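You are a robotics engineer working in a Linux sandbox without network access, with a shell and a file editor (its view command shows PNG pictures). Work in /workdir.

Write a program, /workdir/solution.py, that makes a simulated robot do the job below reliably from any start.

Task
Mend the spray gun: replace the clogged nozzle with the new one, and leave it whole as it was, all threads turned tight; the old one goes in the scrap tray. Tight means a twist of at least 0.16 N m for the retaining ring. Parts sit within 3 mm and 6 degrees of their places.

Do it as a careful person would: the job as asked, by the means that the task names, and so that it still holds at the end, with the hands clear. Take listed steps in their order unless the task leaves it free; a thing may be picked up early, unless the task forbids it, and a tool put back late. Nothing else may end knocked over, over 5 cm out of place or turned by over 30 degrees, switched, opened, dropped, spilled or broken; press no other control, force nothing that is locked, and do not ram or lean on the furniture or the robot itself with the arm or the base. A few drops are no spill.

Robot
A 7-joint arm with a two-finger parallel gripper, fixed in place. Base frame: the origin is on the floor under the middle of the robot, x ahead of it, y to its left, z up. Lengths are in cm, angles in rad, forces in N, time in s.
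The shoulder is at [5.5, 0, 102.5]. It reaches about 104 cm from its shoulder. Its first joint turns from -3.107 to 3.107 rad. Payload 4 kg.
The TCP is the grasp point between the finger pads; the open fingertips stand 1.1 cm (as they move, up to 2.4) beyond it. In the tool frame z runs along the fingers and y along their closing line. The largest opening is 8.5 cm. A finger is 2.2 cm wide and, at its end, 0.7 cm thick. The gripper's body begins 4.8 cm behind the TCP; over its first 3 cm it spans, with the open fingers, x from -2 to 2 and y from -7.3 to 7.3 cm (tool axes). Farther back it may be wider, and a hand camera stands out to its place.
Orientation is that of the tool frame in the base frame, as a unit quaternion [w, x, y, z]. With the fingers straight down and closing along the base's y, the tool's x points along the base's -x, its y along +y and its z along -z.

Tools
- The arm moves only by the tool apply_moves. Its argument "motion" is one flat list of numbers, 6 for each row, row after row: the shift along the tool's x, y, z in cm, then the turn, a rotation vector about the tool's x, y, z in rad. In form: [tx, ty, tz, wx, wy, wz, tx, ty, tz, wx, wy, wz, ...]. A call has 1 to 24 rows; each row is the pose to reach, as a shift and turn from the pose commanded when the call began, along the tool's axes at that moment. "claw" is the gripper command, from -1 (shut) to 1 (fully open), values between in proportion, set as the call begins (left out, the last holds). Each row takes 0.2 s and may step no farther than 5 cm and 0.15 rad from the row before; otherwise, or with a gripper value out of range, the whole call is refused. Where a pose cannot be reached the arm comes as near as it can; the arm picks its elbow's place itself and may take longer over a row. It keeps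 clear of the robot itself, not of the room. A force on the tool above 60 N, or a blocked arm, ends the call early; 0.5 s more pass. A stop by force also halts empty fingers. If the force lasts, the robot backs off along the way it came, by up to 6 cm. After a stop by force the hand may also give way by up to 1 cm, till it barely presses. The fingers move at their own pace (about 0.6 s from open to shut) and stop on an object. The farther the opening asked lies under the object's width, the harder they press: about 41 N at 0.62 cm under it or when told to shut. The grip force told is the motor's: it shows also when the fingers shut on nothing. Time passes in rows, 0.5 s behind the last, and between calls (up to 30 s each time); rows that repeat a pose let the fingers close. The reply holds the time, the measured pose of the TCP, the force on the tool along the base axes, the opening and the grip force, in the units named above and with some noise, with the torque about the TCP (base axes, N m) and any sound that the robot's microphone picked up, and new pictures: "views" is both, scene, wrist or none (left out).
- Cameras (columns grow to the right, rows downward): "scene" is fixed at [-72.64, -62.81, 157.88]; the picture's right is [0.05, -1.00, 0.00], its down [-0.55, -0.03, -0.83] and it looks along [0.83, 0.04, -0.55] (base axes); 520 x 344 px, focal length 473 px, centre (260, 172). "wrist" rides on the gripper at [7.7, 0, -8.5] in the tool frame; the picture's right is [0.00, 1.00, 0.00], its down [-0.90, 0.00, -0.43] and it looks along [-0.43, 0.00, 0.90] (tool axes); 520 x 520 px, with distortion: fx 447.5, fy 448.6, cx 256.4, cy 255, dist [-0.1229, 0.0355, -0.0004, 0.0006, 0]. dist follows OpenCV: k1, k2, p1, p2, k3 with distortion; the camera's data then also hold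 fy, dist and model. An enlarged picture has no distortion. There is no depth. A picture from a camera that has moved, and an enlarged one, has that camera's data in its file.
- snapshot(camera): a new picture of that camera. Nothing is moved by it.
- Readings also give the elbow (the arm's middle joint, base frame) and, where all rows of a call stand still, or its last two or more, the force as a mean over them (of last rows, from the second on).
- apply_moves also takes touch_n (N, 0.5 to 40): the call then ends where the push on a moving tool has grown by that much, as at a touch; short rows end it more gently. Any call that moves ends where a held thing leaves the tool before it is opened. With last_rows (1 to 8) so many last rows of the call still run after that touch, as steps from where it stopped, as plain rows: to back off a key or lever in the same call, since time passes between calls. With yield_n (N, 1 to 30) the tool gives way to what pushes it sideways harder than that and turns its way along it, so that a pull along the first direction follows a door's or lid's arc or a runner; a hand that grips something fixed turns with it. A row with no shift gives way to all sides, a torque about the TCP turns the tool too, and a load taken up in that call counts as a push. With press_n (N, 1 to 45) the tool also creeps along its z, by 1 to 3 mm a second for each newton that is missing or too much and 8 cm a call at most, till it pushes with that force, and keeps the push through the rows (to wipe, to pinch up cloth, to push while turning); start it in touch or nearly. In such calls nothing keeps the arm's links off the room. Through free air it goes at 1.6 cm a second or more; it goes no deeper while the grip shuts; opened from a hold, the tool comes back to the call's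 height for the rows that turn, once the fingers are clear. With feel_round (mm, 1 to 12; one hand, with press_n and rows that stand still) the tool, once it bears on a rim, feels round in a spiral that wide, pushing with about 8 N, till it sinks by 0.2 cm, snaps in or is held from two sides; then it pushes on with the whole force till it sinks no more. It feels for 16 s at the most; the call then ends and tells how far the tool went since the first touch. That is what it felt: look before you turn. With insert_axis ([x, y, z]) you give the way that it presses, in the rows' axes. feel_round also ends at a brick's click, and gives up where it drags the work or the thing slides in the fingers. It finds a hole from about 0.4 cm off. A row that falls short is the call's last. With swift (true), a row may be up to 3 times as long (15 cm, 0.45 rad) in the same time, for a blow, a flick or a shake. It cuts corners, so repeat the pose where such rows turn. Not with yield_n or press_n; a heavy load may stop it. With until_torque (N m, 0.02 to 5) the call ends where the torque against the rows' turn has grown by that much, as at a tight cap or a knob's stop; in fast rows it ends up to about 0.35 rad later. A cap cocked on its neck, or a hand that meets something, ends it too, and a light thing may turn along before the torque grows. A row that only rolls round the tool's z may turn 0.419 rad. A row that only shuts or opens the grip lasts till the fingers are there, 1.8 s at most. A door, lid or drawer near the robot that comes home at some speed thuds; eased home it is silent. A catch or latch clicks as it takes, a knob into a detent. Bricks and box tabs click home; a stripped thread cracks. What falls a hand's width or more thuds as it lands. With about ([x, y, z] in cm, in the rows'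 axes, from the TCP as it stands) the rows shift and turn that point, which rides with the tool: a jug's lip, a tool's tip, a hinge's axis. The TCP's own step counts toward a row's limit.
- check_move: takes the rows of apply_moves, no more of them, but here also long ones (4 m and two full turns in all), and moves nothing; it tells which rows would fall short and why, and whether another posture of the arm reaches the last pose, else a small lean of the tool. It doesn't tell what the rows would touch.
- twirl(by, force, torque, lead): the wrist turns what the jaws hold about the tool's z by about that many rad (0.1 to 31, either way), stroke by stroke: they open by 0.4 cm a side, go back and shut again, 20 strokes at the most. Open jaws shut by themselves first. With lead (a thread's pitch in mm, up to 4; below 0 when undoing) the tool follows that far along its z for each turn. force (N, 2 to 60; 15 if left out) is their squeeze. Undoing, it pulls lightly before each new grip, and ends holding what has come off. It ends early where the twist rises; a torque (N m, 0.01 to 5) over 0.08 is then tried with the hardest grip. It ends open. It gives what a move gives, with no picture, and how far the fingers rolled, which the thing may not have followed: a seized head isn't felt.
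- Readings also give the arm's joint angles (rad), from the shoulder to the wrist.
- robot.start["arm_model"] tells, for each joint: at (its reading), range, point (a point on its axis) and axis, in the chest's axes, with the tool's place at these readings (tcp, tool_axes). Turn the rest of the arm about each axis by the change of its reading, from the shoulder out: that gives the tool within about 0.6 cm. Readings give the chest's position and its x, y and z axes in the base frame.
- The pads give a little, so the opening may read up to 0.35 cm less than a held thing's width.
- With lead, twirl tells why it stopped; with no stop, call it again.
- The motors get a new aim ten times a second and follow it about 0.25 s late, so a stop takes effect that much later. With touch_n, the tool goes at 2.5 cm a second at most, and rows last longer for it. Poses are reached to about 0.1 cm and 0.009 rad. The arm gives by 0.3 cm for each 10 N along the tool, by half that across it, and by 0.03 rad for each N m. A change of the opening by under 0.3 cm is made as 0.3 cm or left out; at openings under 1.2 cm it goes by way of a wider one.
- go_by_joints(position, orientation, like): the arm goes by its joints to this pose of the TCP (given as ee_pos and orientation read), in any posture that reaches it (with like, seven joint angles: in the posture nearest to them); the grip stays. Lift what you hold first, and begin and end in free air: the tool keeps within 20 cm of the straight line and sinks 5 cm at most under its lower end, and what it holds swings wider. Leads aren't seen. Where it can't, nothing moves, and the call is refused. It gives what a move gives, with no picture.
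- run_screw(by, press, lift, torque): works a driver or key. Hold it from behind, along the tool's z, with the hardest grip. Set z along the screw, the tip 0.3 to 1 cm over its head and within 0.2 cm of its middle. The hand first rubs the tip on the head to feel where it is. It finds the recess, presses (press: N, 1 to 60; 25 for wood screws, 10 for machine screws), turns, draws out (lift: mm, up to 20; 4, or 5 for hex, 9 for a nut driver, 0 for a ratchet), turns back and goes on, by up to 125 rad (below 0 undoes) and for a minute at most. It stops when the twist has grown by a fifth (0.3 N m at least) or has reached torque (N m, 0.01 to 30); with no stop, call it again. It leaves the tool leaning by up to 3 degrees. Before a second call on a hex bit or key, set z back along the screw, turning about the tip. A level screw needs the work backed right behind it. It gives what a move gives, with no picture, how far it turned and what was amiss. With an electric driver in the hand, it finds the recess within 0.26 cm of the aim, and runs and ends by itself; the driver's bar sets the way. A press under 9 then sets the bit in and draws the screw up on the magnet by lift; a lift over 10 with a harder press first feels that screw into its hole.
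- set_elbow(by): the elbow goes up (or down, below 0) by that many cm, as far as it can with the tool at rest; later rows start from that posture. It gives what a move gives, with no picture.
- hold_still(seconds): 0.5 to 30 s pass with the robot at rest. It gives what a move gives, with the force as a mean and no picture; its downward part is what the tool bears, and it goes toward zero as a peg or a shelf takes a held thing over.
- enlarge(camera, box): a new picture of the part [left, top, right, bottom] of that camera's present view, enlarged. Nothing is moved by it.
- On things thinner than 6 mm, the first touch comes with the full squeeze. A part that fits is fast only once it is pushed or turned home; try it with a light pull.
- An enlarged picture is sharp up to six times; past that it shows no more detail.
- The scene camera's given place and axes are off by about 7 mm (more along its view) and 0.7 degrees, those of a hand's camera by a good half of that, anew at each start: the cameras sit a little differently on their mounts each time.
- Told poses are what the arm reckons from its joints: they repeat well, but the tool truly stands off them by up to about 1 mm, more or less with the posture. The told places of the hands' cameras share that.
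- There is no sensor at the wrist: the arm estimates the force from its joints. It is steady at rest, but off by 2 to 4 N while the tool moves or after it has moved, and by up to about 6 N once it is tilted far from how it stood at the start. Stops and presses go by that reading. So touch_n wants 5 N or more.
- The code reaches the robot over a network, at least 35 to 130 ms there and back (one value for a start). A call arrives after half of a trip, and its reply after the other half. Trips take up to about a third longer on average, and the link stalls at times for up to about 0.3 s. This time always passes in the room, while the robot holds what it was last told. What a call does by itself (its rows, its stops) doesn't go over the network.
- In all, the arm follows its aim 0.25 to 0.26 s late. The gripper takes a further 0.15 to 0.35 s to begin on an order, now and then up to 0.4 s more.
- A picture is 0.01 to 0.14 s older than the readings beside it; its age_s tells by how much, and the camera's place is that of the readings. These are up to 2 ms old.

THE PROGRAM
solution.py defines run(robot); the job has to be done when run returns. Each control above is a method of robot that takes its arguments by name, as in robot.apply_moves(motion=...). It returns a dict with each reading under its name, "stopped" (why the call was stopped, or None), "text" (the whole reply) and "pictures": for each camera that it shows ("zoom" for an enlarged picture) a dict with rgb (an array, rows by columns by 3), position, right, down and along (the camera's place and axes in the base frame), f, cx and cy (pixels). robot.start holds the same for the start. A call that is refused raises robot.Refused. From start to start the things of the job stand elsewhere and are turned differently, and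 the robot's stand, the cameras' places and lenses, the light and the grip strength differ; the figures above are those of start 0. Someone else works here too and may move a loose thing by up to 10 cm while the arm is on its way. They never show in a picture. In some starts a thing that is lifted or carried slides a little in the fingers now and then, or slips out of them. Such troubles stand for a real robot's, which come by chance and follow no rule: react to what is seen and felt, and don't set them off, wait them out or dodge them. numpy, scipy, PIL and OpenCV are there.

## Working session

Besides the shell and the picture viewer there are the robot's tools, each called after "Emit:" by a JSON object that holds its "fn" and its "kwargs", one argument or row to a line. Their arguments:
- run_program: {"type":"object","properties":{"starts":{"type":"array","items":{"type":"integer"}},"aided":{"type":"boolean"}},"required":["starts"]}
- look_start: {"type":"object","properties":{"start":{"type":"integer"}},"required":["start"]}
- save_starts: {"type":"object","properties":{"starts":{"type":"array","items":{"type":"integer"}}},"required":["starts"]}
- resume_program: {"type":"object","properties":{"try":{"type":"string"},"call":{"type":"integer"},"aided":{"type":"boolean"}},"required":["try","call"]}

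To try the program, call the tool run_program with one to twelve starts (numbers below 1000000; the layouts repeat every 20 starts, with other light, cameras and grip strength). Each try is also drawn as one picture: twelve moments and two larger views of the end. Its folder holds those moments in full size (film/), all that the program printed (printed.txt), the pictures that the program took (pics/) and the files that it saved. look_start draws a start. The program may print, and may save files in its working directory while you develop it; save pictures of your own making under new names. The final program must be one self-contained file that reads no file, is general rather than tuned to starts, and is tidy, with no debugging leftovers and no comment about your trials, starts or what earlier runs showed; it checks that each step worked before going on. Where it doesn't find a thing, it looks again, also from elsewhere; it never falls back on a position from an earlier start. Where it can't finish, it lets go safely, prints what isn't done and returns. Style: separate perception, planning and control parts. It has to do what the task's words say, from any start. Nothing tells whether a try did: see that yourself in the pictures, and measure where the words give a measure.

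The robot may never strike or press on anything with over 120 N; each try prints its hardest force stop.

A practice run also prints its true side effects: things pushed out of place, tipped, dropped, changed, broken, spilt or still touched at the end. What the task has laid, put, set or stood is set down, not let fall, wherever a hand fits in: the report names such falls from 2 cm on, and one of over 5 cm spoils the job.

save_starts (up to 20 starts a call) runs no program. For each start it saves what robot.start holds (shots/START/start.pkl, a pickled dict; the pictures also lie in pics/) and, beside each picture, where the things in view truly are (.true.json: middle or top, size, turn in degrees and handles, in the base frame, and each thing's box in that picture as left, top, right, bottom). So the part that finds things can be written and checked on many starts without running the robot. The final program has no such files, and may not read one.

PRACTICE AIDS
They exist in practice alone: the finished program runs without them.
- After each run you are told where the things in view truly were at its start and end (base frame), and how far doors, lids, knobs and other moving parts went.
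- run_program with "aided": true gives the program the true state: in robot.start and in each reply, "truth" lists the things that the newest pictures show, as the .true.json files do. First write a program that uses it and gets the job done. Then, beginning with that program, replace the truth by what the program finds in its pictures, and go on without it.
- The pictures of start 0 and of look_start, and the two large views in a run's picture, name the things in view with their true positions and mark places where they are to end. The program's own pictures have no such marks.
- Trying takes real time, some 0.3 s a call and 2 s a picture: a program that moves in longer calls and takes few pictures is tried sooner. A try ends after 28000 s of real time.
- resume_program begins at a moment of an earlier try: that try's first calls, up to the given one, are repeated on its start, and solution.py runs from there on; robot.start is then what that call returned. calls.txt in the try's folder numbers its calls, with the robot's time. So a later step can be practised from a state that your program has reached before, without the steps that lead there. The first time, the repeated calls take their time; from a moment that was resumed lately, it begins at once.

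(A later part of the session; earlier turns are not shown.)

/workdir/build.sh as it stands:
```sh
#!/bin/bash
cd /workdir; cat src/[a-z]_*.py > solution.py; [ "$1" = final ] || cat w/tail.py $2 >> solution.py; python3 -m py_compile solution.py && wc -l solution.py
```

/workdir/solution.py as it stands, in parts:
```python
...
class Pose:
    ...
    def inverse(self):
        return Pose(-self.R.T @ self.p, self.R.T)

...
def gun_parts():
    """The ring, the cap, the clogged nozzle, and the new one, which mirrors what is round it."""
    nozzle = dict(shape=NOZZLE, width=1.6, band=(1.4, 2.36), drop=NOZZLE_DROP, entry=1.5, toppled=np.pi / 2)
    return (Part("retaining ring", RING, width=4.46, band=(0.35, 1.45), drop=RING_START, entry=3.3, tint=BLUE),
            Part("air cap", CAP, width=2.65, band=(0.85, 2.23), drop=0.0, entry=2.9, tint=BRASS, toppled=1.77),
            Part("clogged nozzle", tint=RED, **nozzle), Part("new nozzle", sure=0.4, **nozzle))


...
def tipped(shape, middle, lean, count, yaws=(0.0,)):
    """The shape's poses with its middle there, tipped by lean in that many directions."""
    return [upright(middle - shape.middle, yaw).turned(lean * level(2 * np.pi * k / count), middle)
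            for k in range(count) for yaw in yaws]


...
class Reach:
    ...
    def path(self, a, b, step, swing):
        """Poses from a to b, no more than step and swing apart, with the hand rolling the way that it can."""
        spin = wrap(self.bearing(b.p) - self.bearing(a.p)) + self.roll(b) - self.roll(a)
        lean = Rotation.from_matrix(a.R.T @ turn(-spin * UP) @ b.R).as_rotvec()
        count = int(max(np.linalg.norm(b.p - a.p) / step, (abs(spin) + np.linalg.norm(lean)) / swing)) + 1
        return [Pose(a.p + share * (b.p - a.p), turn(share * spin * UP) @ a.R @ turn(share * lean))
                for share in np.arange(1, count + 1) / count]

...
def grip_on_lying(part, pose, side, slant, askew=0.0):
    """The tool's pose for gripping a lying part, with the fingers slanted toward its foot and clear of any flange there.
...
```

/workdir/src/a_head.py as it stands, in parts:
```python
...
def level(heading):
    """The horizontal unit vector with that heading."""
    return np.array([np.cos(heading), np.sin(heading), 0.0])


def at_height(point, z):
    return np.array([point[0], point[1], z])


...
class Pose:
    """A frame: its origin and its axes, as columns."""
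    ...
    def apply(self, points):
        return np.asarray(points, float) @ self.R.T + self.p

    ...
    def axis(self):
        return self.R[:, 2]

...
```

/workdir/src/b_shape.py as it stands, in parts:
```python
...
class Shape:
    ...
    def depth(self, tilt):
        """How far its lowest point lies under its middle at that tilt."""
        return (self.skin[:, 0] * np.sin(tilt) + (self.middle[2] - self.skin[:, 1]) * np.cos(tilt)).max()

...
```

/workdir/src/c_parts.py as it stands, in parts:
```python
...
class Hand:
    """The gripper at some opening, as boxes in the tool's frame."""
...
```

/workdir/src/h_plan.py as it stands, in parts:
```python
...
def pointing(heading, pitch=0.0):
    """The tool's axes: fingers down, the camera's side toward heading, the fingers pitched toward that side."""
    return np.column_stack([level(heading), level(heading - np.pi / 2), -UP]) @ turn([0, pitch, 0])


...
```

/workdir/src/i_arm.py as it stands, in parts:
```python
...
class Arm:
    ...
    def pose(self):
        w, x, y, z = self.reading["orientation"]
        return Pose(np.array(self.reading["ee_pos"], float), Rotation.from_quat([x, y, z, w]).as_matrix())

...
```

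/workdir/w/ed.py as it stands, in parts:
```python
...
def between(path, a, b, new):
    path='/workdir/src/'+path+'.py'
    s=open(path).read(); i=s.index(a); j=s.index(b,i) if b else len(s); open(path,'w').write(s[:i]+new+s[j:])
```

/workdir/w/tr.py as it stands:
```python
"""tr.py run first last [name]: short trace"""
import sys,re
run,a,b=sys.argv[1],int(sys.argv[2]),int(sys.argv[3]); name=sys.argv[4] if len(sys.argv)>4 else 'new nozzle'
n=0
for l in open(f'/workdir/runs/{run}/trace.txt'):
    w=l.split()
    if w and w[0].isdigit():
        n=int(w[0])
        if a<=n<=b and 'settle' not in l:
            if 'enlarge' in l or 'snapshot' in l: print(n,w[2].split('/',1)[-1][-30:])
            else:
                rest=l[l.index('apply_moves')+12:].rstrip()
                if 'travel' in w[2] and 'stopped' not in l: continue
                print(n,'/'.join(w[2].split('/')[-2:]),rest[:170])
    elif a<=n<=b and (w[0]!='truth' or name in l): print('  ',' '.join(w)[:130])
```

View /workdir/runs/028_start124/film.png

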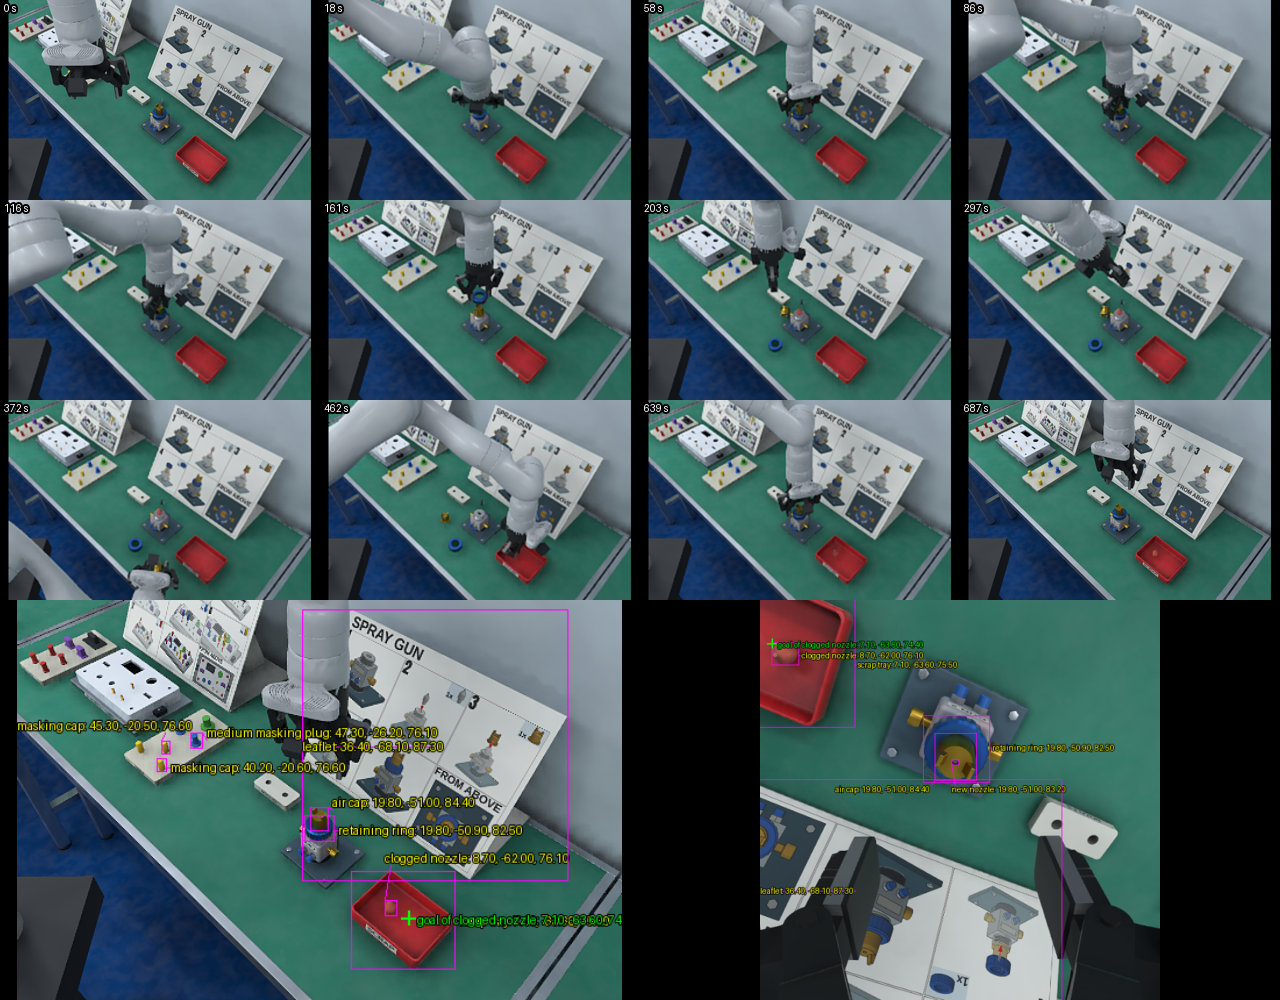

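```bash
cd /workdir && sed -n 168,335p runs/028_start124/trace.txt | grep -v "truth \(ret\|clog\|new\)" | sed 's/carry\///; s/take\///' | cut -c1-230 | grep -v "survey/overlook"
```

```text
93 t= pick/locate/zoom enlarge  {'camera': 'wrist', 'box': [143, 159, 363, 379]} None None 0 None None  [('2.32 times; it has an f, cx and cy of its own', '')]
        truth air cap [19.8, -50.9, 84.4] -135.0 0
     FIT ['CAP'] 0.89 p=[19.81, -50.95, 82.55] axis=[-0.001, 0.004, 1.0] yaw=45.1
94 t=189.4 pick apply_moves 2  [19.78, -50.92, 90.24] [-1.3, -0.7, 0.3] -0.02 4.0 0.0  
95 t=192.2 pick apply_moves 11 {'touch_n': 7.0} [19.79, -50.91, 85.67] [-1.5, 0.3, -0.4] -0.07 4.0 0.1  
96 t=194.0 pick apply_moves 1 {'claw': -0.54} [19.8, -50.91, 85.68] [-1.6, 0.3, -0.2] -0.06 2.56 17.3  
97 t=196.7 pick apply_moves 11 {'touch_n': 20} [19.81, -50.94, 90.2] [0.2, -0.7, -2.0] -0.11 2.56 17.0  
98 t=198.5 park/set_down/hold_over/travel apply_moves 8  [24.44, -43.07, 88.13] [-0.9, -1.4, 0.8] 0.08 1.92 0.0 stopped in row 6: the held thing left the tool; the commanded pose is now the measured one [('heard', 'thud'), ('stopp
99 t=199.8 back_off apply_moves 1 {'claw': -0.05} [24.46, -43.06, 88.16] [-1.0, -1.3, 0.4] 0.08 4.0 0.1  
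100 t=202.6 back_off apply_moves 11 {'touch_n': 20} [24.44, -43.05, 92.64] [-0.2, 0.2, -1.3] -0.01 4.0 0.1  
103 t= survey/look snapshot  {'camera': 'wrist'} None None 0 None None  [('taken', '')]
        truth air cap [25.8, -45.6, 75.4] 82.0 101
104 t= survey/spot/locate/zoom enlarge  {'camera': 'wrist', 'box': [258, 177, 391, 309]} None None 0 None None  [('3.85 times; it has an f, cx and cy of its own', '')]
        truth air cap [25.8, -45.6, 75.4] 82.0 101
     FIT ['CAP'] 0.18 p=[26.31, -44.92, 73.95] axis=[0.003, 0.003, 1.0] yaw=15.2
     FIT ['CAP'] 0.63 p=[27.59, -45.89, 75.67] axis=[-0.966, 0.168, -0.194] yaw=81.0
     FIT ['CAP'] 0.7 p=[27.59, -45.87, 75.71] axis=[-0.966, 0.172, -0.194] yaw=81.6
106 t= survey/look snapshot  {'camera': 'wrist'} None None 0 None None  [('taken', '')]
        truth air cap [25.8, -45.6, 75.4] 82.0 101
108 t= survey/look snapshot  {'camera': 'wrist'} None None 0 None None  [('taken', '')]
        truth air cap [25.8, -45.6, 75.4] 82.0 101
109 t=219.9 pick/travel apply_moves 1 {'claw': -0.05} [7.67, -58.54, 101.96] [-0.3, 0.1, -0.6] -0.06 4.04 0.0  
110 t=224.5 pick/travel apply_moves 20  [25.6, -46.29, 85.99] [0.1, 0.3, 1.3] 0.01 4.04 0.1  
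111 t=225.5 pick/travel apply_moves 2  [26.45, -45.65, 85.19] [-0.4, -1.5, 0.0] -0.11 4.04 0.0  
112 t=226.6 pick/travel apply_moves 3  [26.4, -45.66, 81.16] [0.3, -1.3, 0.5] -0.14 4.04 0.1  
113 t= pick/locate/zoom enlarge  {'camera': 'wrist', 'box': [106, 152, 403, 448]} None None 0 None None  [('1.69 times; it has an f, cx and cy of its own', '')]
        truth air cap [25.8, -45.6, 75.4] 82.0 101
     FIT ['CAP'] 0.8 p=[27.49, -45.94, 75.75] axis=[-0.969, 0.168, -0.182] yaw=80.1
     FIT ['CAP'] 0.78 p=[27.48, -45.94, 75.79] axis=[-0.969, 0.168, -0.184] yaw=80.2
114 t=234.2 pick apply_moves 2  [26.32, -45.77, 81.32] [0.8, -0.8, -0.9] -0.11 4.04 0.1  
115 t=236.9 pick apply_moves 11 {'touch_n': 7.0} [26.31, -45.71, 76.77] [0.4, -0.8, 1.1] -0.09 4.04 0.1  
116 t=238.1 pick apply_moves 1 {'claw': -0.54} [26.32, -45.71, 76.78] [0.4, -1.3, 1.2] -0.12 3.32 28.7  
117 t=239.2 back_off apply_moves 1 {'claw': 0.28} [26.35, -45.68, 76.81] [0.6, -0.2, 2.1] -0.13 5.4 0.0  
118 t=242.0 back_off apply_moves 11 {'touch_n': 20} [26.32, -45.75, 81.3] [-0.2, 0.3, -0.4] -0.19 5.4 0.1  
124 t= survey/look snapshot  {'camera': 'wrist'} None None 0 None None  [('taken', '')]
        truth air cap [25.8, -45.6, 75.4] 82.0 101
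125 t= survey/spot/locate/zoom enlarge  {'camera': 'wrist', 'box': [258, 180, 391, 312]} None None 0 None None  [('3.86 times; it has an f, cx and cy of its own', '')]
        truth air cap [25.8, -45.6, 75.4] 82.0 101
     FIT ['CAP'] 0.19 p=[26.3, -44.8, 73.95] axis=[0.007, -0.0, 1.0] yaw=14.2
     FIT ['CAP'] 0.67 p=[27.6, -45.81, 75.67] axis=[-0.968, 0.159, -0.194] yaw=81.4
     FIT ['CAP'] 0.72 p=[27.6, -45.8, 75.68] axis=[-0.967, 0.163, -0.194] yaw=81.7
127 t= survey/look snapshot  {'camera': 'wrist'} None None 0 None None  [('taken', '')]
        truth air cap [25.8, -45.6, 75.4] 82.0 101
129 t= survey/look snapshot  {'camera': 'wrist'} None None 0 None None  [('taken', '')]
        truth air cap [25.8, -45.6, 75.4] 82.0 101
130 t=265.0 pick/travel apply_moves 1 {'claw': -0.05} [7.64, -58.55, 101.93] [-1.1, -1.2, -1.2] 0.01 4.0 0.1  
131 t=268.1 pick/travel apply_moves 12  [26.46, -45.55, 87.11] [1.1, -1.3, 0.7] -0.13 4.0 0.1  
132 t=269.5 pick/travel apply_moves 4  [26.5, -45.55, 81.13] [-0.6, -1.5, 2.1] -0.05 4.0 0.1  
133 t= pick/locate/zoom enlarge  {'camera': 'wrist', 'box': [99, 85, 414, 400]} None None 0 None None  [('1.60 times; it has an f, cx and cy of its own', '')]
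        truth air cap [25.8, -45.6, 75.4] 82.0 101
     FIT ['CAP'] 0.77 p=[27.58, -45.87, 75.74] axis=[-0.969, 0.161, -0.188] yaw=80.4
     FIT ['CAP'] 0.81 p=[27.59, -45.88, 75.76] axis=[-0.969, 0.167, -0.185] yaw=81.6
134 t=276.2 pick apply_moves 2  [26.47, -45.66, 81.25] [0.1, -1.3, 1.3] -0.12 4.0 0.1  
135 t=278.7 pick apply_moves 10 {'touch_n': 7.0} [26.47, -45.61, 76.74] [-0.8, -0.5, 1.6] -0.05 4.0 0.0  
136 t=279.9 pick apply_moves 1 {'claw': -0.54} [26.47, -45.61, 76.74] [-0.8, -0.4, 1.6] -0.05 3.36 29.0  
137 t=281.0 back_off apply_moves 1 {'claw': 0.28} [26.47, -45.61, 76.74] [-0.9, -0.4, 1.5] -0.05 5.44 0.0  
138 t=283.8 back_off apply_moves 11 {'touch_n': 20} [26.47, -45.64, 81.22] [0.8, -1.1, -0.2] -0.17 5.44 0.1  
142 t= survey/look snapshot  {'camera': 'wrist'} None None 0 None None  [('taken', '')]
        truth air cap [25.7, -45.7, 75.4] 83.0 101
143 t= survey/spot/locate/zoom enlarge  {'camera': 'wrist', 'box': [259, 177, 392, 309]} None None 0 None None  [('3.85 times; it has an f, cx and cy of its own', '')]
        truth air cap [25.7, -45.7, 75.4] 83.0 101
     FIT ['CAP'] 0.19 p=[26.28, -44.86, 73.95] axis=[0.006, 0.004, 1.0] yaw=12.4
     FIT ['CAP'] 0.62 p=[27.56, -45.91, 75.66] axis=[-0.967, 0.166, -0.194] yaw=91.7
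     FIT ['CAP'] 0.73 p=[27.57, -45.89, 75.72] axis=[-0.966, 0.172, -0.194] yaw=82.6
145 t= survey/look snapshot  {'camera': 'wrist'} None None 0 None None  [('taken', '')]
        truth air cap [25.7, -45.7, 75.4] 83.0 101
147 t= survey/look snapshot  {'camera': 'wrist'} None None 0 None None  [('taken', '')]
        truth air cap [25.7, -45.7, 75.4] 83.0 101
148 t=301.1 pick/travel apply_moves 1 {'claw': -0.05} [7.65, -58.54, 101.9] [-1.2, 1.1, -0.8] -0.09 4.08 0.0  
149 t=305.4 pick/travel apply_moves 19  [26.52, -45.63, 83.14] [-0.5, -2.0, 0.6] -0.11 4.08 0.1  
150 t=306.4 pick/travel apply_moves 2  [26.51, -45.65, 81.08] [-0.3, -0.7, -0.4] -0.01 4.08 0.1  
151 t= pick/locate/zoom enlarge  {'camera': 'wrist', 'box': [111, 150, 409, 447]} None None 0 None None  [('1.68 times; it has an f, cx and cy of its own', '')]
        truth air cap [25.7, -45.7, 75.4] 83.0 101
     FIT ['CAP'] 0.62 p=[27.49, -45.99, 75.72] axis=[-0.969, 0.168, -0.183] yaw=87.2
     FIT ['CAP'] 0.77 p=[27.48, -46.0, 75.75] axis=[-0.968, 0.167, -0.185] yaw=81.4
152 t=314.0 pick apply_moves 2  [26.41, -45.77, 81.22] [0.1, -0.2, -0.1] 0.01 4.08 0.1  
153 t=316.6 pick apply_moves 10 {'touch_n': 7.0} [26.39, -45.74, 76.72] [-0.2, -1.3, 0.5] -0.08 4.08 0.1  
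154 t=318.4 pick apply_moves 1 {'claw': -0.54} [26.39, -45.77, 76.82] [-0.6, -0.4, 3.2] -0.07 2.56 17.3  
155 t=321.2 pick apply_moves 11 {'touch_n': 20} [26.4, -45.78, 81.17] [-1.0, 0.1, -0.6] 0.01 2.56 17.2  
156 t=334.2 park/set_down/hold_over/travel apply_moves 5  [26.4, -45.74, 91.24] [-0.8, -0.3, -0.8] -0.17 2.56 17.3  
157 t=336.6 park/set_down/hold_over/travel apply_moves 9  [4.67, -50.28, 89.42] [0.3, -1.4, 0.3] -0.17 2.56 17.0  
158 t=337.9 park/set_down/hold_over/travel apply_moves 4  [4.64, -50.22, 81.39] [-0.5, -2.2, 0.4] -0.28 2.56 17.3  
159 t= park/set_down/hold_over/in_hand/zoom enlarge  {'camera': 'wrist', 'box': [136, 209, 391, 465]} None None 0 None None  [('1.96 times; it has an f, cx and cy of its own', '')]
        truth air cap [4.3, -50.1, 80.2] 78.0 80
     FIT ['CAP'] 0.64 p=[6.11, -50.43, 79.88] axis=[-0.971, 0.161, 0.175] yaw=75.0
     HELD air cap p=[-2.04, 0.05, 0.59] axis=[0.944, -0.009, 0.33] yaw=79.1 change [-0.61, -0.17, -0.08] 9.9 -0.1
160 t=340.1 park/set_down/hold_over/travel apply_moves 3  [3.91, -49.93, 81.39] [-1.0, -0.6, 0.2] -0.18 2.56 17.1  
161 t= park/set_down/hold_over/in_hand/zoom enlarge  {'camera': 'wrist', 'box': [127, 230, 385, 489]} None None 0 None None  [('1.93 times; it has an f, cx and cy of its own', '')]
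        truth air cap [3.8, -49.9, 80.2] 79.0 89
     FIT ['CAP'] 0.64 p=[5.65, -50.21, 80.19] axis=[-0.984, 0.18, 0.005] yaw=79.5
     HELD air cap p=[-2.06, 0.07, 0.54] axis=[0.944, -0.018, 0.33] yaw=78.6 change [-0.03, 0.03, -0.05] 0.5 -0.3
162 t=342.1 park/set_down/hold_over apply_moves 2  [3.88, -49.96, 81.34] [0.1, 0.2, 0.6] -0.08 2.56 16.8  
163 t= park/set_down/ground_is/look snapshot  {'camera': 'wrist'} None None 0 None None  [('taken', '')]
        truth air cap [3.8, -50.0, 80.1] 78.0 90
     GROUND True
164 t=344.6 park/set_down/lower apply_moves 9 {'touch_n': 7.0} [3.84, -49.94, 77.84] [0.0, -0.8, -0.1] -0.16 2.56 16.7  
```

```bash
cd /workdir && grep -n "GROUND\|LOWER\|left the tool" runs/028_start120/trace.txt | cut -c1-200; python3 w/tr.py 028_start120 170 290 "new nozzle" | grep -v "survey/look" | awk '!s[$0]++' | cut -c1-190 | head -90
```

```text
157:     GROUND True
162:     LOWER retaining ring 0.62
203:     GROUND True
208:     LOWER retaining ring -0.0
238:     GROUND True
242:     LOWER air cap 0.03
274:     GROUND True
278:     LOWER clogged nozzle -0.05
294:154 t=288.3 fit_new_nozzle/carry/fit/seat/hold_over/travel apply_moves 7  [30.36, -61.45, 89.84] [0.0, -0.1, 0.1] 0.08 0.9 0.0 stopped in row 7: the held thing left the tool; the commanded pose is
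378:     GROUND True
382:     LOWER retaining ring 0.06
410:     GROUND True
414:     LOWER new nozzle -0.02
448:     GROUND True
452:     LOWER new nozzle 0.03
480:     LOWER new nozzle -0.03
517:     LOWER air cap 0.02
555:     LOWER retaining ring 0.03
   truth new nozzle [26.0, -54.4, 74.8] -152.0 90
171 carry/survey/spot/locate/zoom
   FIT ['NOZZLE'] 0.2 p=[26.68, -54.21, 73.94] axis=[-0.001, -0.003, 1.0] yaw=-34.9
   FIT ['NOZZLE'] 0.54 p=[25.31, -52.83, 74.78] axis=[0.469, -0.883, -0.031] yaw=31.8
   FIT ['NOZZLE'] 0.43 p=[25.19, -52.91, 74.97] axis=[0.49, -0.87, -0.045] yaw=37.3
179 ck/carry/take/pick/locate/zoom
   FIT ['RING'] 0.74 p=[21.38, -55.54, 73.95] axis=[0.005, 0.003, 1.0] yaw=139.7
180 take/pick 2  [21.17, -55.57, 81.1] [-0.7, 0.7, 0.0] -0.09 5.85 0.0
181 take/pick 11 {'touch_n': 7.0} [21.14, -55.53, 76.6] [-0.6, 0.1, 0.8] 0.07 5.85 0.1
182 take/pick 1 {'claw': -0.12} [21.14, -55.55, 76.61] [-0.3, 0.2, 0.7] 0.09 4.45 26.8
183 take/pick 11 {'touch_n': 20} [21.15, -55.54, 81.06] [0.7, 0.3, -0.6] 0.02 4.45 26.4
185 et_down/hold_over/in_hand/zoom
   FIT ['RING'] 0.79 p=[31.42, -46.37, 78.5] axis=[0.01, 0.001, 1.0] yaw=150.1
   HELD retaining ring p=[0.04, 0.03, 2.62] axis=[-0.125, -0.002, -0.992] yaw=46.5 change [-0.03, 0.05, -0.05] 0.4 0.0
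186 set_down/hold_over 2  [31.12, -46.56, 81.07] [0.4, 0.1, -0.2] 0.02 4.45 26.5
187 y/park/set_down/ground_is/look
   GROUND True
188 set_down/lower 9 {'touch_n': 7.0} [31.14, -46.54, 77.51] [-0.2, 0.7, 0.4] 0.11 4.45 26.1
189 set_down/lower 5 {'touch_n': 7.0} [31.11, -46.53, 76.86] [-0.4, 1.1, 0.1] -0.1 4.45 26.3
190 set_down/lower 12 {'touch_n': 7.0} [31.13, -46.54, 76.6] [-0.3, 1.2, 1.3] -0.01 4.45 26.2 stopped in row 8: the force on the tool changed by as much as was asked; the commanded pose now
   LOWER retaining ring 0.06
191 set_down/release 1 {'claw': 0.38} [31.13, -46.54, 76.6] [0.0, 0.7, 0.7] -0.01 5.85 0.1
192 release/rise 5  [31.13, -46.53, 81.14] [-0.1, 0.4, -0.5] -0.08 5.85 0.1
195 carry/take/pick/locate/zoom
   FIT ['NOZZLE'] 0.36 p=[25.52, -52.71, 74.8] axis=[0.364, -0.93, -0.046] yaw=20.8
   FIT ['NOZZLE'] 0.35 p=[24.95, -53.0, 74.79] axis=[0.554, -0.83, -0.073] yaw=33.1
196 take/pick 2  [25.85, -53.36, 81.16] [0.9, 0.6, -0.2] 0.03 3.04 0.2
197 take/pick 11 {'touch_n': 7.0} [25.87, -53.34, 76.71] [1.3, 0.9, 0.8] 0.11 3.04 0.0
198 take/pick 1 {'claw': -0.79} [25.88, -53.44, 76.74] [1.1, 0.6, 0.7] 0.03 1.56 23.6
199 take/pick 11 {'touch_n': 20} [25.84, -53.36, 81.26] [0.2, 1.9, 0.0] -0.1 1.56 23.9
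201 et_down/hold_over/in_hand/zoom
   truth new nozzle [16.4, -61.6, 79.3] 99.0 87
   FIT ['NOZZLE'] 0.7 p=[18.06, -61.2, 79.15] axis=[-0.983, -0.181, 0.033] yaw=-79.1
   HELD new nozzle p=[-1.3, 0.12, 1.7] axis=[0.952, -0.007, 0.307] yaw=-86.3 change [0.06, -0.05, 0.09] 2.0 1.1
202 set_down/hold_over 2  [17.4, -61.46, 81.27] [0.3, 0.7, 0.1] 0.03 1.56 23.9
203 e/park/set_down/ground_is/look
   truth new nozzle [16.4, -61.6, 79.3] 99.0 89
204 set_down/lower 9 {'touch_n': 7.0} [17.4, -61.45, 77.7] [0.1, 1.1, -0.2] 0.02 1.56 23.7
205 set_down/lower 4 {'touch_n': 7.0} [17.41, -61.47, 77.11] [0.6, 0.2, 0.0] -0.14 1.56 23.8
206 set_down/lower 11 {'touch_n': 7.0} [17.42, -61.53, 76.73] [0.5, 0.4, 0.7] -0.01 1.56 24.0 stopped in row 11: the force on the tool changed by as much as was asked; the commanded pose no
   LOWER new nozzle -0.02
207 set_down/release 1 {'claw': -0.29} [17.42, -61.53, 76.73] [0.4, 0.1, -0.1] -0.01 3.04 0.1
208 release/rise 5  [17.4, -61.51, 81.23] [-0.1, -0.4, -0.4] -0.17 3.04 0.1
213 carry/take/pick/locate/zoom
   truth new nozzle [16.5, -61.8, 74.8] 99.0 90
   FIT ['NOZZLE'] 0.47 p=[18.19, -61.49, 74.78] axis=[-0.991, -0.134, -0.018] yaw=-82.3
   FIT ['NOZZLE'] 0.42 p=[18.16, -61.31, 74.86] axis=[-0.977, -0.211, -0.03] yaw=-77.8
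214 take/pick 2  [15.32, -62.05, 81.05] [0.3, 1.9, -0.4] 0.17 3.04 0.1
215 take/pick 11 {'touch_n': 7.0} [15.32, -62.01, 76.56] [0.6, 1.7, -0.6] 0.11 3.04 0.1
216 take/pick 1 {'claw': -0.79} [15.32, -62.01, 76.56] [1.0, 1.3, -0.5] 0.13 1.6 24.0
217 take/pick 11 {'touch_n': 20} [15.35, -62.01, 81.09] [0.2, 1.4, -2.2] -0.01 1.6 23.7
221 et_down/hold_over/in_hand/zoom
   truth new nozzle [19.3, -61.4, 80.2] -122.0 1
   FIT ['NOZZLE'] 0.73 p=[19.26, -61.27, 78.43] axis=[0.011, -0.01, 1.0] yaw=80.2
   HELD new nozzle p=[0.74, 0.12, 3.26] axis=[-0.689, -0.006, -0.724] yaw=90.1 change [0.13, 0.21, -0.11] 0.8 0.3
222 set_down/hold_over 2  [17.67, -61.3, 81.3] [0.3, 2.4, -1.9] -0.14 1.6 23.4
223 e/park/set_down/ground_is/look
   truth new nozzle [19.4, -61.6, 80.2] -123.0 2
224 set_down/lower 9 {'touch_n': 7.0} [17.69, -61.29, 77.79] [0.3, 1.3, -0.9] 0.05 1.6 23.5
225 set_down/lower 4 {'touch_n': 7.0} [17.67, -61.31, 77.19] [0.5, 2.5, -1.9] -0.14 1.6 23.0
226 set_down/lower 12 {'touch_n': 7.0} [17.65, -61.3, 76.84] [1.0, 2.2, 0.1] -0.04 1.6 23.0 stopped in row 10: the force on the tool changed by as much as was asked; the commanded pose now 
   LOWER new nozzle 0.03
227 set_down/release 1 {'claw': -0.29} [17.71, -61.28, 76.83] [0.9, 1.9, -0.4] 0.0 3.04 0.1
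228 release/rise 5  [17.71, -61.26, 81.37] [1.5, 1.4, -0.3] -0.02 3.04 0.1
230 carry/take/pick/locate/zoom
   truth new nozzle [19.4, -61.6, 75.7] -123.0 0
   FIT ['NOZZLE'] 0.7 p=[19.46, -61.57, 73.95] axis=[-0.0, 0.005, 1.0] yaw=79.9
231 take/pick 2  [19.47, -61.54, 82.26] [1.1, -0.4, -0.2] -0.02 3.04 0.0
232 take/pick 11 {'touch_n': 7.0} [19.53, -61.6, 77.68] [0.6, 1.0, 0.1] -0.01 3.04 0.1
233 take/pick 1 {'claw': -0.79} [19.5, -61.58, 77.77] [0.6, 1.3, 0.1] 0.03 1.56 24.3
234 take/pick 11 {'touch_n': 20} [19.54, -61.54, 82.25] [1.0, 1.2, -0.7] 0.08 1.56 24.6
237 it/seat/hold_over/in_hand/zoom
   truth new nozzle [30.5, -61.5, 87.7] -103.0 1
   FIT ['NOZZLE'] 0.73 p=[30.44, -61.39, 85.88] axis=[0.014, -0.0, 1.0] yaw=99.9
   HELD new nozzle p=[-0.01, 0.1, 3.82] axis=[-0.0, -0.014, -1.0] yaw=145.7 change [-0.02, 0.06, -0.0] 0.8 -0.0
238 seat/hold_over 2  [30.51, -61.53, 89.82] [-0.4, -0.3, 0.6] -0.08 1.56 23.6
239 seat/lower 8 {'touch_n': 7.0} [30.53, -61.47, 86.75] [0.9, -0.1, 0.2] 0.08 1.56 24.0
240 seat/lower 2  [30.42, -61.49, 86.78] [0.9, -0.2, -0.2] 0.09 1.56 23.5
241 seat/lower 7 {'touch_n': 7.0} [30.41, -61.52, 85.66] [0.3, -0.9, -1.0] 0.12 1.56 23.9
242 seat/lower 12 {'touch_n': 7.0} [30.42, -61.52, 85.26] [-0.4, -0.3, 0.8] 0.01 1.56 24.0 stopped in row 10: the force on the tool changed by as much as was asked; the commanded pose n
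   LOWER new nozzle -0.03
243 fit/release 1 {'claw': -0.29} [30.42, -61.52, 85.25] [-0.5, -0.6, 0.4] 0.0 3.04 0.1
244 release/rise 5  [30.37, -61.48, 89.77] [-0.1, 0.0, 0.4] 0.06 3.04 0.0
245 carry/fit/locate/zoom
   truth new nozzle [30.4, -61.6, 83.2] -103.0 0
   FIT ['NOZZLE'] 0.73 p=[30.37, -61.54, 81.46] axis=[-0.003, 0.002, 1.0] yaw=100.0
250 carry/take/pick/locate/zoom
   FIT ['CAP'] 0.85 p=[37.42, -55.48, 73.96] axis=[0.0, -0.004, 1.0] yaw=-169.7
251 take/pick 2  [37.41, -55.48, 81.68] [0.3, 0.5, 0.6] -0.04 4.06 0.1
252 take/pick 11 {'touch_n': 7.0} [37.47, -55.49, 77.15] [1.2, 0.4, 0.8] 0.02 4.06 0.0
```

```bash
cd /workdir && sed -n 140,212p runs/028_start120/trace.txt | grep -v "truth \(air\|clog\|new\)" | sed 's/carry\///; s/take\///' | cut -c1-250 | grep -v "survey/overlook"
```

```text
76 t=156.8 pick apply_moves 11 {'touch_n': 20} [30.42, -61.47, 89.89] [0.4, 0.7, -0.5] -0.27 4.37 26.5  
77 t=159.9 park/set_down/hold_over/travel set_elbow  {'by': 6.22} [30.42, -61.47, 89.89] [-0.7, 0.6, -0.2] -0.14 4.37 27.2  
78 t=161.0 park/set_down/hold_over/travel apply_moves 2  [30.41, -61.48, 91.83] [-0.5, 0.4, 1.5] -0.02 4.37 26.4  
79 t=162.9 park/set_down/hold_over/travel apply_moves 6  [24.3, -52.41, 88.88] [-0.8, 0.8, 0.6] -0.01 4.37 26.0  
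80 t=164.3 park/set_down/hold_over/travel apply_moves 4  [24.39, -52.43, 80.87] [0.6, 0.7, -0.5] 0.05 4.37 26.9  
81 t= park/set_down/hold_over/in_hand/zoom enlarge  {'camera': 'wrist', 'box': [106, 210, 391, 495]} None None 0 None None  [('1.74 times; it has an f, cx and cy of its own', '')]
        truth retaining ring [24.4, -52.4, 79.2] 7.0 0
     FIT ['RING'] 0.73 p=[24.34, -52.41, 78.34] axis=[-0.004, 0.006, 1.0] yaw=-30.1
     HELD retaining ring p=[-0.06, -0.02, 2.53] axis=[-0.005, -0.001, -1.0] yaw=21.7 change [-0.04, -0.03, 0.04] 0.3 -0.0
82 t=166.3 park/set_down/hold_over apply_moves 2  [24.41, -52.49, 80.92] [0.4, 0.6, -0.5] -0.05 4.37 26.5  
83 t= park/set_down/ground_is/look snapshot  {'camera': 'wrist'} None None 0 None None  [('taken', '')]
        truth retaining ring [24.4, -52.5, 79.2] 7.0 0
     GROUND True
84 t=169.4 park/set_down/lower apply_moves 9 {'touch_n': 7.0} [24.39, -52.55, 77.43] [0.0, 0.7, -0.4] 0.06 4.37 20.4  
85 t=170.4 park/set_down/lower apply_moves 2  [24.48, -52.54, 77.5] [-0.3, 0.6, 0.1] 0.03 4.37 20.6  
86 t=172.0 park/set_down/lower apply_moves 5 {'touch_n': 7.0} [24.48, -52.56, 77.09] [-0.8, 2.4, 3.8] 0.0 4.37 20.9  
87 t=173.8 park/set_down/lower apply_moves 12 {'touch_n': 7.0} [24.48, -52.56, 77.08] [0.0, 1.5, 0.3] -0.03 4.37 20.8 stopped in row 6: the force on the tool changed by as much as was asked; the commanded pose now lies on the row's line, as far along
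     LOWER retaining ring 0.62
88 t=176.6 back_off apply_moves 11 {'touch_n': 20} [24.51, -52.57, 81.57] [0.4, 1.1, -0.5] -0.05 4.37 20.3  
90 t= survey/look snapshot  {'camera': 'wrist'} None None 0 None None  [('taken', '')]
        truth retaining ring [38.8, -50.1, 99.5] -28.0 25
92 t= survey/look snapshot  {'camera': 'wrist'} None None 0 None None  [('taken', '')]
        truth retaining ring [28.8, -60.0, 99.5] -28.0 25
94 t= survey/look snapshot  {'camera': 'wrist'} None None 0 None None  [('taken', '')]
        truth retaining ring [18.9, -69.9, 99.4] -28.0 25
95 t=188.8 park/set_down/hold_over/travel apply_moves 20  [20.7, -58.19, 85.07] [-0.3, 1.1, -0.4] 0.0 4.25 19.0  
96 t=190.6 park/set_down/hold_over/travel apply_moves 6  [21.32, -55.39, 80.99] [-0.4, 0.4, 0.2] -0.07 4.25 20.2  
97 t= park/set_down/hold_over/in_hand/zoom enlarge  {'camera': 'wrist', 'box': [105, 211, 389, 494]} None None 0 None None  [('1.75 times; it has an f, cx and cy of its own', '')]
        truth retaining ring [21.4, -55.4, 78.3] 177.0 1
     FIT ['RING'] 0.74 p=[21.39, -55.31, 77.37] axis=[-0.005, -0.01, 1.0] yaw=140.3
     HELD retaining ring p=[-0.02, 0.09, 3.62] axis=[-0.004, -0.008, -1.0] yaw=21.6 change [0.03, 0.11, 1.09] 0.4 0.0
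98 t=192.7 park/set_down/hold_over/travel apply_moves 2  [21.33, -55.48, 82.04] [0.4, 0.2, 0.4] -0.04 4.25 19.3  
99 t= park/set_down/hold_over/in_hand/zoom enlarge  {'camera': 'wrist', 'box': [119, 197, 383, 461]} None None 0 None None  [('1.90 times; it has an f, cx and cy of its own', '')]
        truth retaining ring [21.4, -55.5, 79.3] 177.0 0
     FIT ['RING'] 0.74 p=[21.42, -55.42, 78.42] axis=[0.002, -0.003, 1.0] yaw=140.3
     HELD retaining ring p=[-0.06, 0.11, 3.62] axis=[-0.004, -0.01, -1.0] yaw=21.6 change [-0.04, 0.02, -0.0] 0.1 0.0
100 t=194.7 park/set_down/hold_over apply_moves 2  [21.33, -55.49, 82.03] [0.3, 0.2, 0.4] -0.03 4.25 19.4  
101 t= park/set_down/ground_is/look snapshot  {'camera': 'wrist'} None None 0 None None  [('taken', '')]
        truth retaining ring [21.4, -55.5, 79.3] 177.0 0
     GROUND True
102 t=197.3 park/set_down/lower apply_moves 9 {'touch_n': 7.0} [21.22, -55.46, 78.49] [0.8, 0.1, 1.0] 0.12 4.25 19.4  
103 t=198.3 park/set_down/lower apply_moves 2  [21.27, -55.57, 78.56] [0.3, 0.0, 1.0] -0.07 4.25 19.9  
104 t=199.9 park/set_down/lower apply_moves 5 {'touch_n': 7.0} [21.36, -55.51, 78.02] [-1.2, 1.0, -0.5] 0.05 4.25 19.3  
105 t=202.3 park/set_down/lower apply_moves 11 {'touch_n': 7.0} [21.3, -55.44, 77.55] [0.6, 0.2, 0.9] -0.13 4.25 20.0 stopped in row 8: the force on the tool changed by as much as was asked; the commanded pose now lies on the row's line, as far along
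     LOWER retaining ring -0.0
106 t=203.5 park/set_down/release apply_moves 1 {'claw': 0.38} [21.31, -55.51, 77.58] [0.9, -0.2, 0.7] -0.05 5.89 0.1  
107 t=205.1 park/set_down/release/rise apply_moves 5  [21.31, -55.51, 82.08] [0.3, 1.0, 0.2] -0.11 5.89 0.1  
108 t=206.9 pick/travel apply_moves 4  [21.33, -55.49, 90.1] [0.4, 0.2, -1.1] -0.12 5.89 0.0  
109 t=208.5 pick/travel apply_moves 1 {'claw': -0.05} [21.33, -55.49, 90.09] [0.5, 0.1, -1.0] -0.12 4.1 0.0  
```

```bash
cd /workdir/w && cat ed.py && python3 - <<'EOF'
from ed import *
between('h_plan', '    shape, top = part.shape, np.arctan2(*pose.axis[1::-1])\n', '\n\ndef squared_up', '''    shape, top = part.shape, np.arctan2(*pose.axis[1::-1])
    axes = pointing(top + askew + np.pi * (side > 0), side * slant)
    tip = Hand(part.width).tip
    pads = np.array(list(itertools.product((-Hand.PAD, Hand.PAD), (-part.width / 2, part.width / 2),
                                           (tip, tip - 1.5 * shape.radius)))) @ axes.T
    ground = pose.apply(shape.middle)[2] - shape.depth(pose.tilt)
    over_foot = at_height(pose.p, ground + 0.2 - pads[:, 2].min())
    flange = shape.skin[shape.skin[:, 0] > part.width / 2 + 0.1, 1].max(initial=0.0)
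    along = (flange + 0.35 - ((over_foot + pads - pose.p) @ pose.axis).min()) / (level(top) @ pose.axis)
    return Pose(over_foot + along * level(top), axes)
''') if False else None
EOF
```

```text
def sub(path, old, new):
    path='/workdir/src/'+path+'.py'
    s=open(path).read(); assert s.count(old)==1,(path,old,s.count(old)); open(path,'w').write(s.replace(old,new))
def between(path, a, b, new):
    path='/workdir/src/'+path+'.py'
    s=open(path).read(); i=s.index(a); j=s.index(b,i) if b else len(s); open(path,'w').write(s[:i]+new+s[j:])
```

```bash
cd /workdir/w && cp -r ../src src_old3 && python3 - <<'EOF'
from ed import *
between('h_plan', '    shape, top = part.shape, np.arctan2(*pose.axis[1::-1])\n', '\n\ndef squared_up', '''    shape, top = part.shape, np.arctan2(*pose.axis[1::-1])
    axes = pointing(top + askew + np.pi * (side > 0), side * slant)
    tip = Hand(part.width).tip
    pads = np.array(list(itertools.product((-Hand.PAD, Hand.PAD), (-part.width / 2, part.width / 2),
                                           (tip, tip - 1.5 * shape.radius)))) @ axes.T
    ground = pose.apply(shape.middle)[2] - shape.depth(pose.tilt)
    over_foot = at_height(pose.p, ground + 0.2 - pads[:, 2].min())
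    flange = shape.skin[shape.skin[:, 0] > part.width / 2 + 0.1, 1].max(initial=0.0)
    along = (flange + 0.35 - ((over_foot + pads - pose.p) @ pose.axis).min()) / (level(top) @ pose.axis)
    return Pose(over_foot + along * level(top), axes)
''')
EOF
cd /workdir && ./build.sh && python3 - <<'EOF'
import sys; sys.path.insert(0,'/workdir')
import os; os.chdir('/tmp')
from solution import *
ring,cap,old,new=gun_parts()
for part in (cap,new):
    pose=tipped(part.shape, np.array([0,0,part.shape.depth(part.toppled)]), part.toppled, 4)[1]
    for side,slant,askew in [(1,part.toppled-0.73,0),(-1,part.toppled-.88,0),(1,0,0),(1,-.3,0),(1,.3,0),(1,.6,0),(1,0,.45),(-1,-.3,.45)]:
        g=grip_on_lying(part,pose,side,slant,askew)
        tip=Hand(part.width).tip
        c=pose.inverse().apply(g.apply([[-1.1,0,tip],[1.1,0,tip]]))
        print(part.name,side,round(slant,2),askew,np.round(c[:,2],2), np.round(c[:,0],2))
EOF
```

```text
1611 solution.py
air cap 1 1.04 0 [2.21 0.74] [ 1.15 -0.49]
air cap -1 0.89 0 [0.74 2.44] [-0.3  1.1]
air cap 1 0 0 [3.41 1.25] [0.91 1.34]
air cap 1 -0.3 0 [3.91 1.98] [0.14 1.2 ]
air cap 1 0.3 0 [2.93 0.74] [1.   0.78]
air cap 1 0.6 0 [2.77 0.74] [1.04 0.18]
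air cap 1 0 0.45 [3.76 1.82] [0.84 1.23]
air cap -1 -0.3 0.45 [2.47 4.19] [1.1  0.09]
new nozzle 1 0.84 0 [1.82 0.35] [ 0.6  -1.04]
new nozzle -1 0.69 0 [0.35 2.05] [-0.8  0.6]
new nozzle 1 0 0 [2.55 0.35] [0.6 0.6]
new nozzle 1 -0.3 0 [2.81 0.71] [-0.05  0.6 ]
new nozzle 1 0.3 0 [2.45 0.35] [ 0.6  -0.05]
new nozzle 1 0.6 0 [2.17 0.35] [ 0.6  -0.64]
new nozzle 1 0 0.45 [2.68 0.7 ] [0.6 0.6]
new nozzle -1 -0.3 0.45 [1.02 2.91] [ 0.6  -0.05]
```

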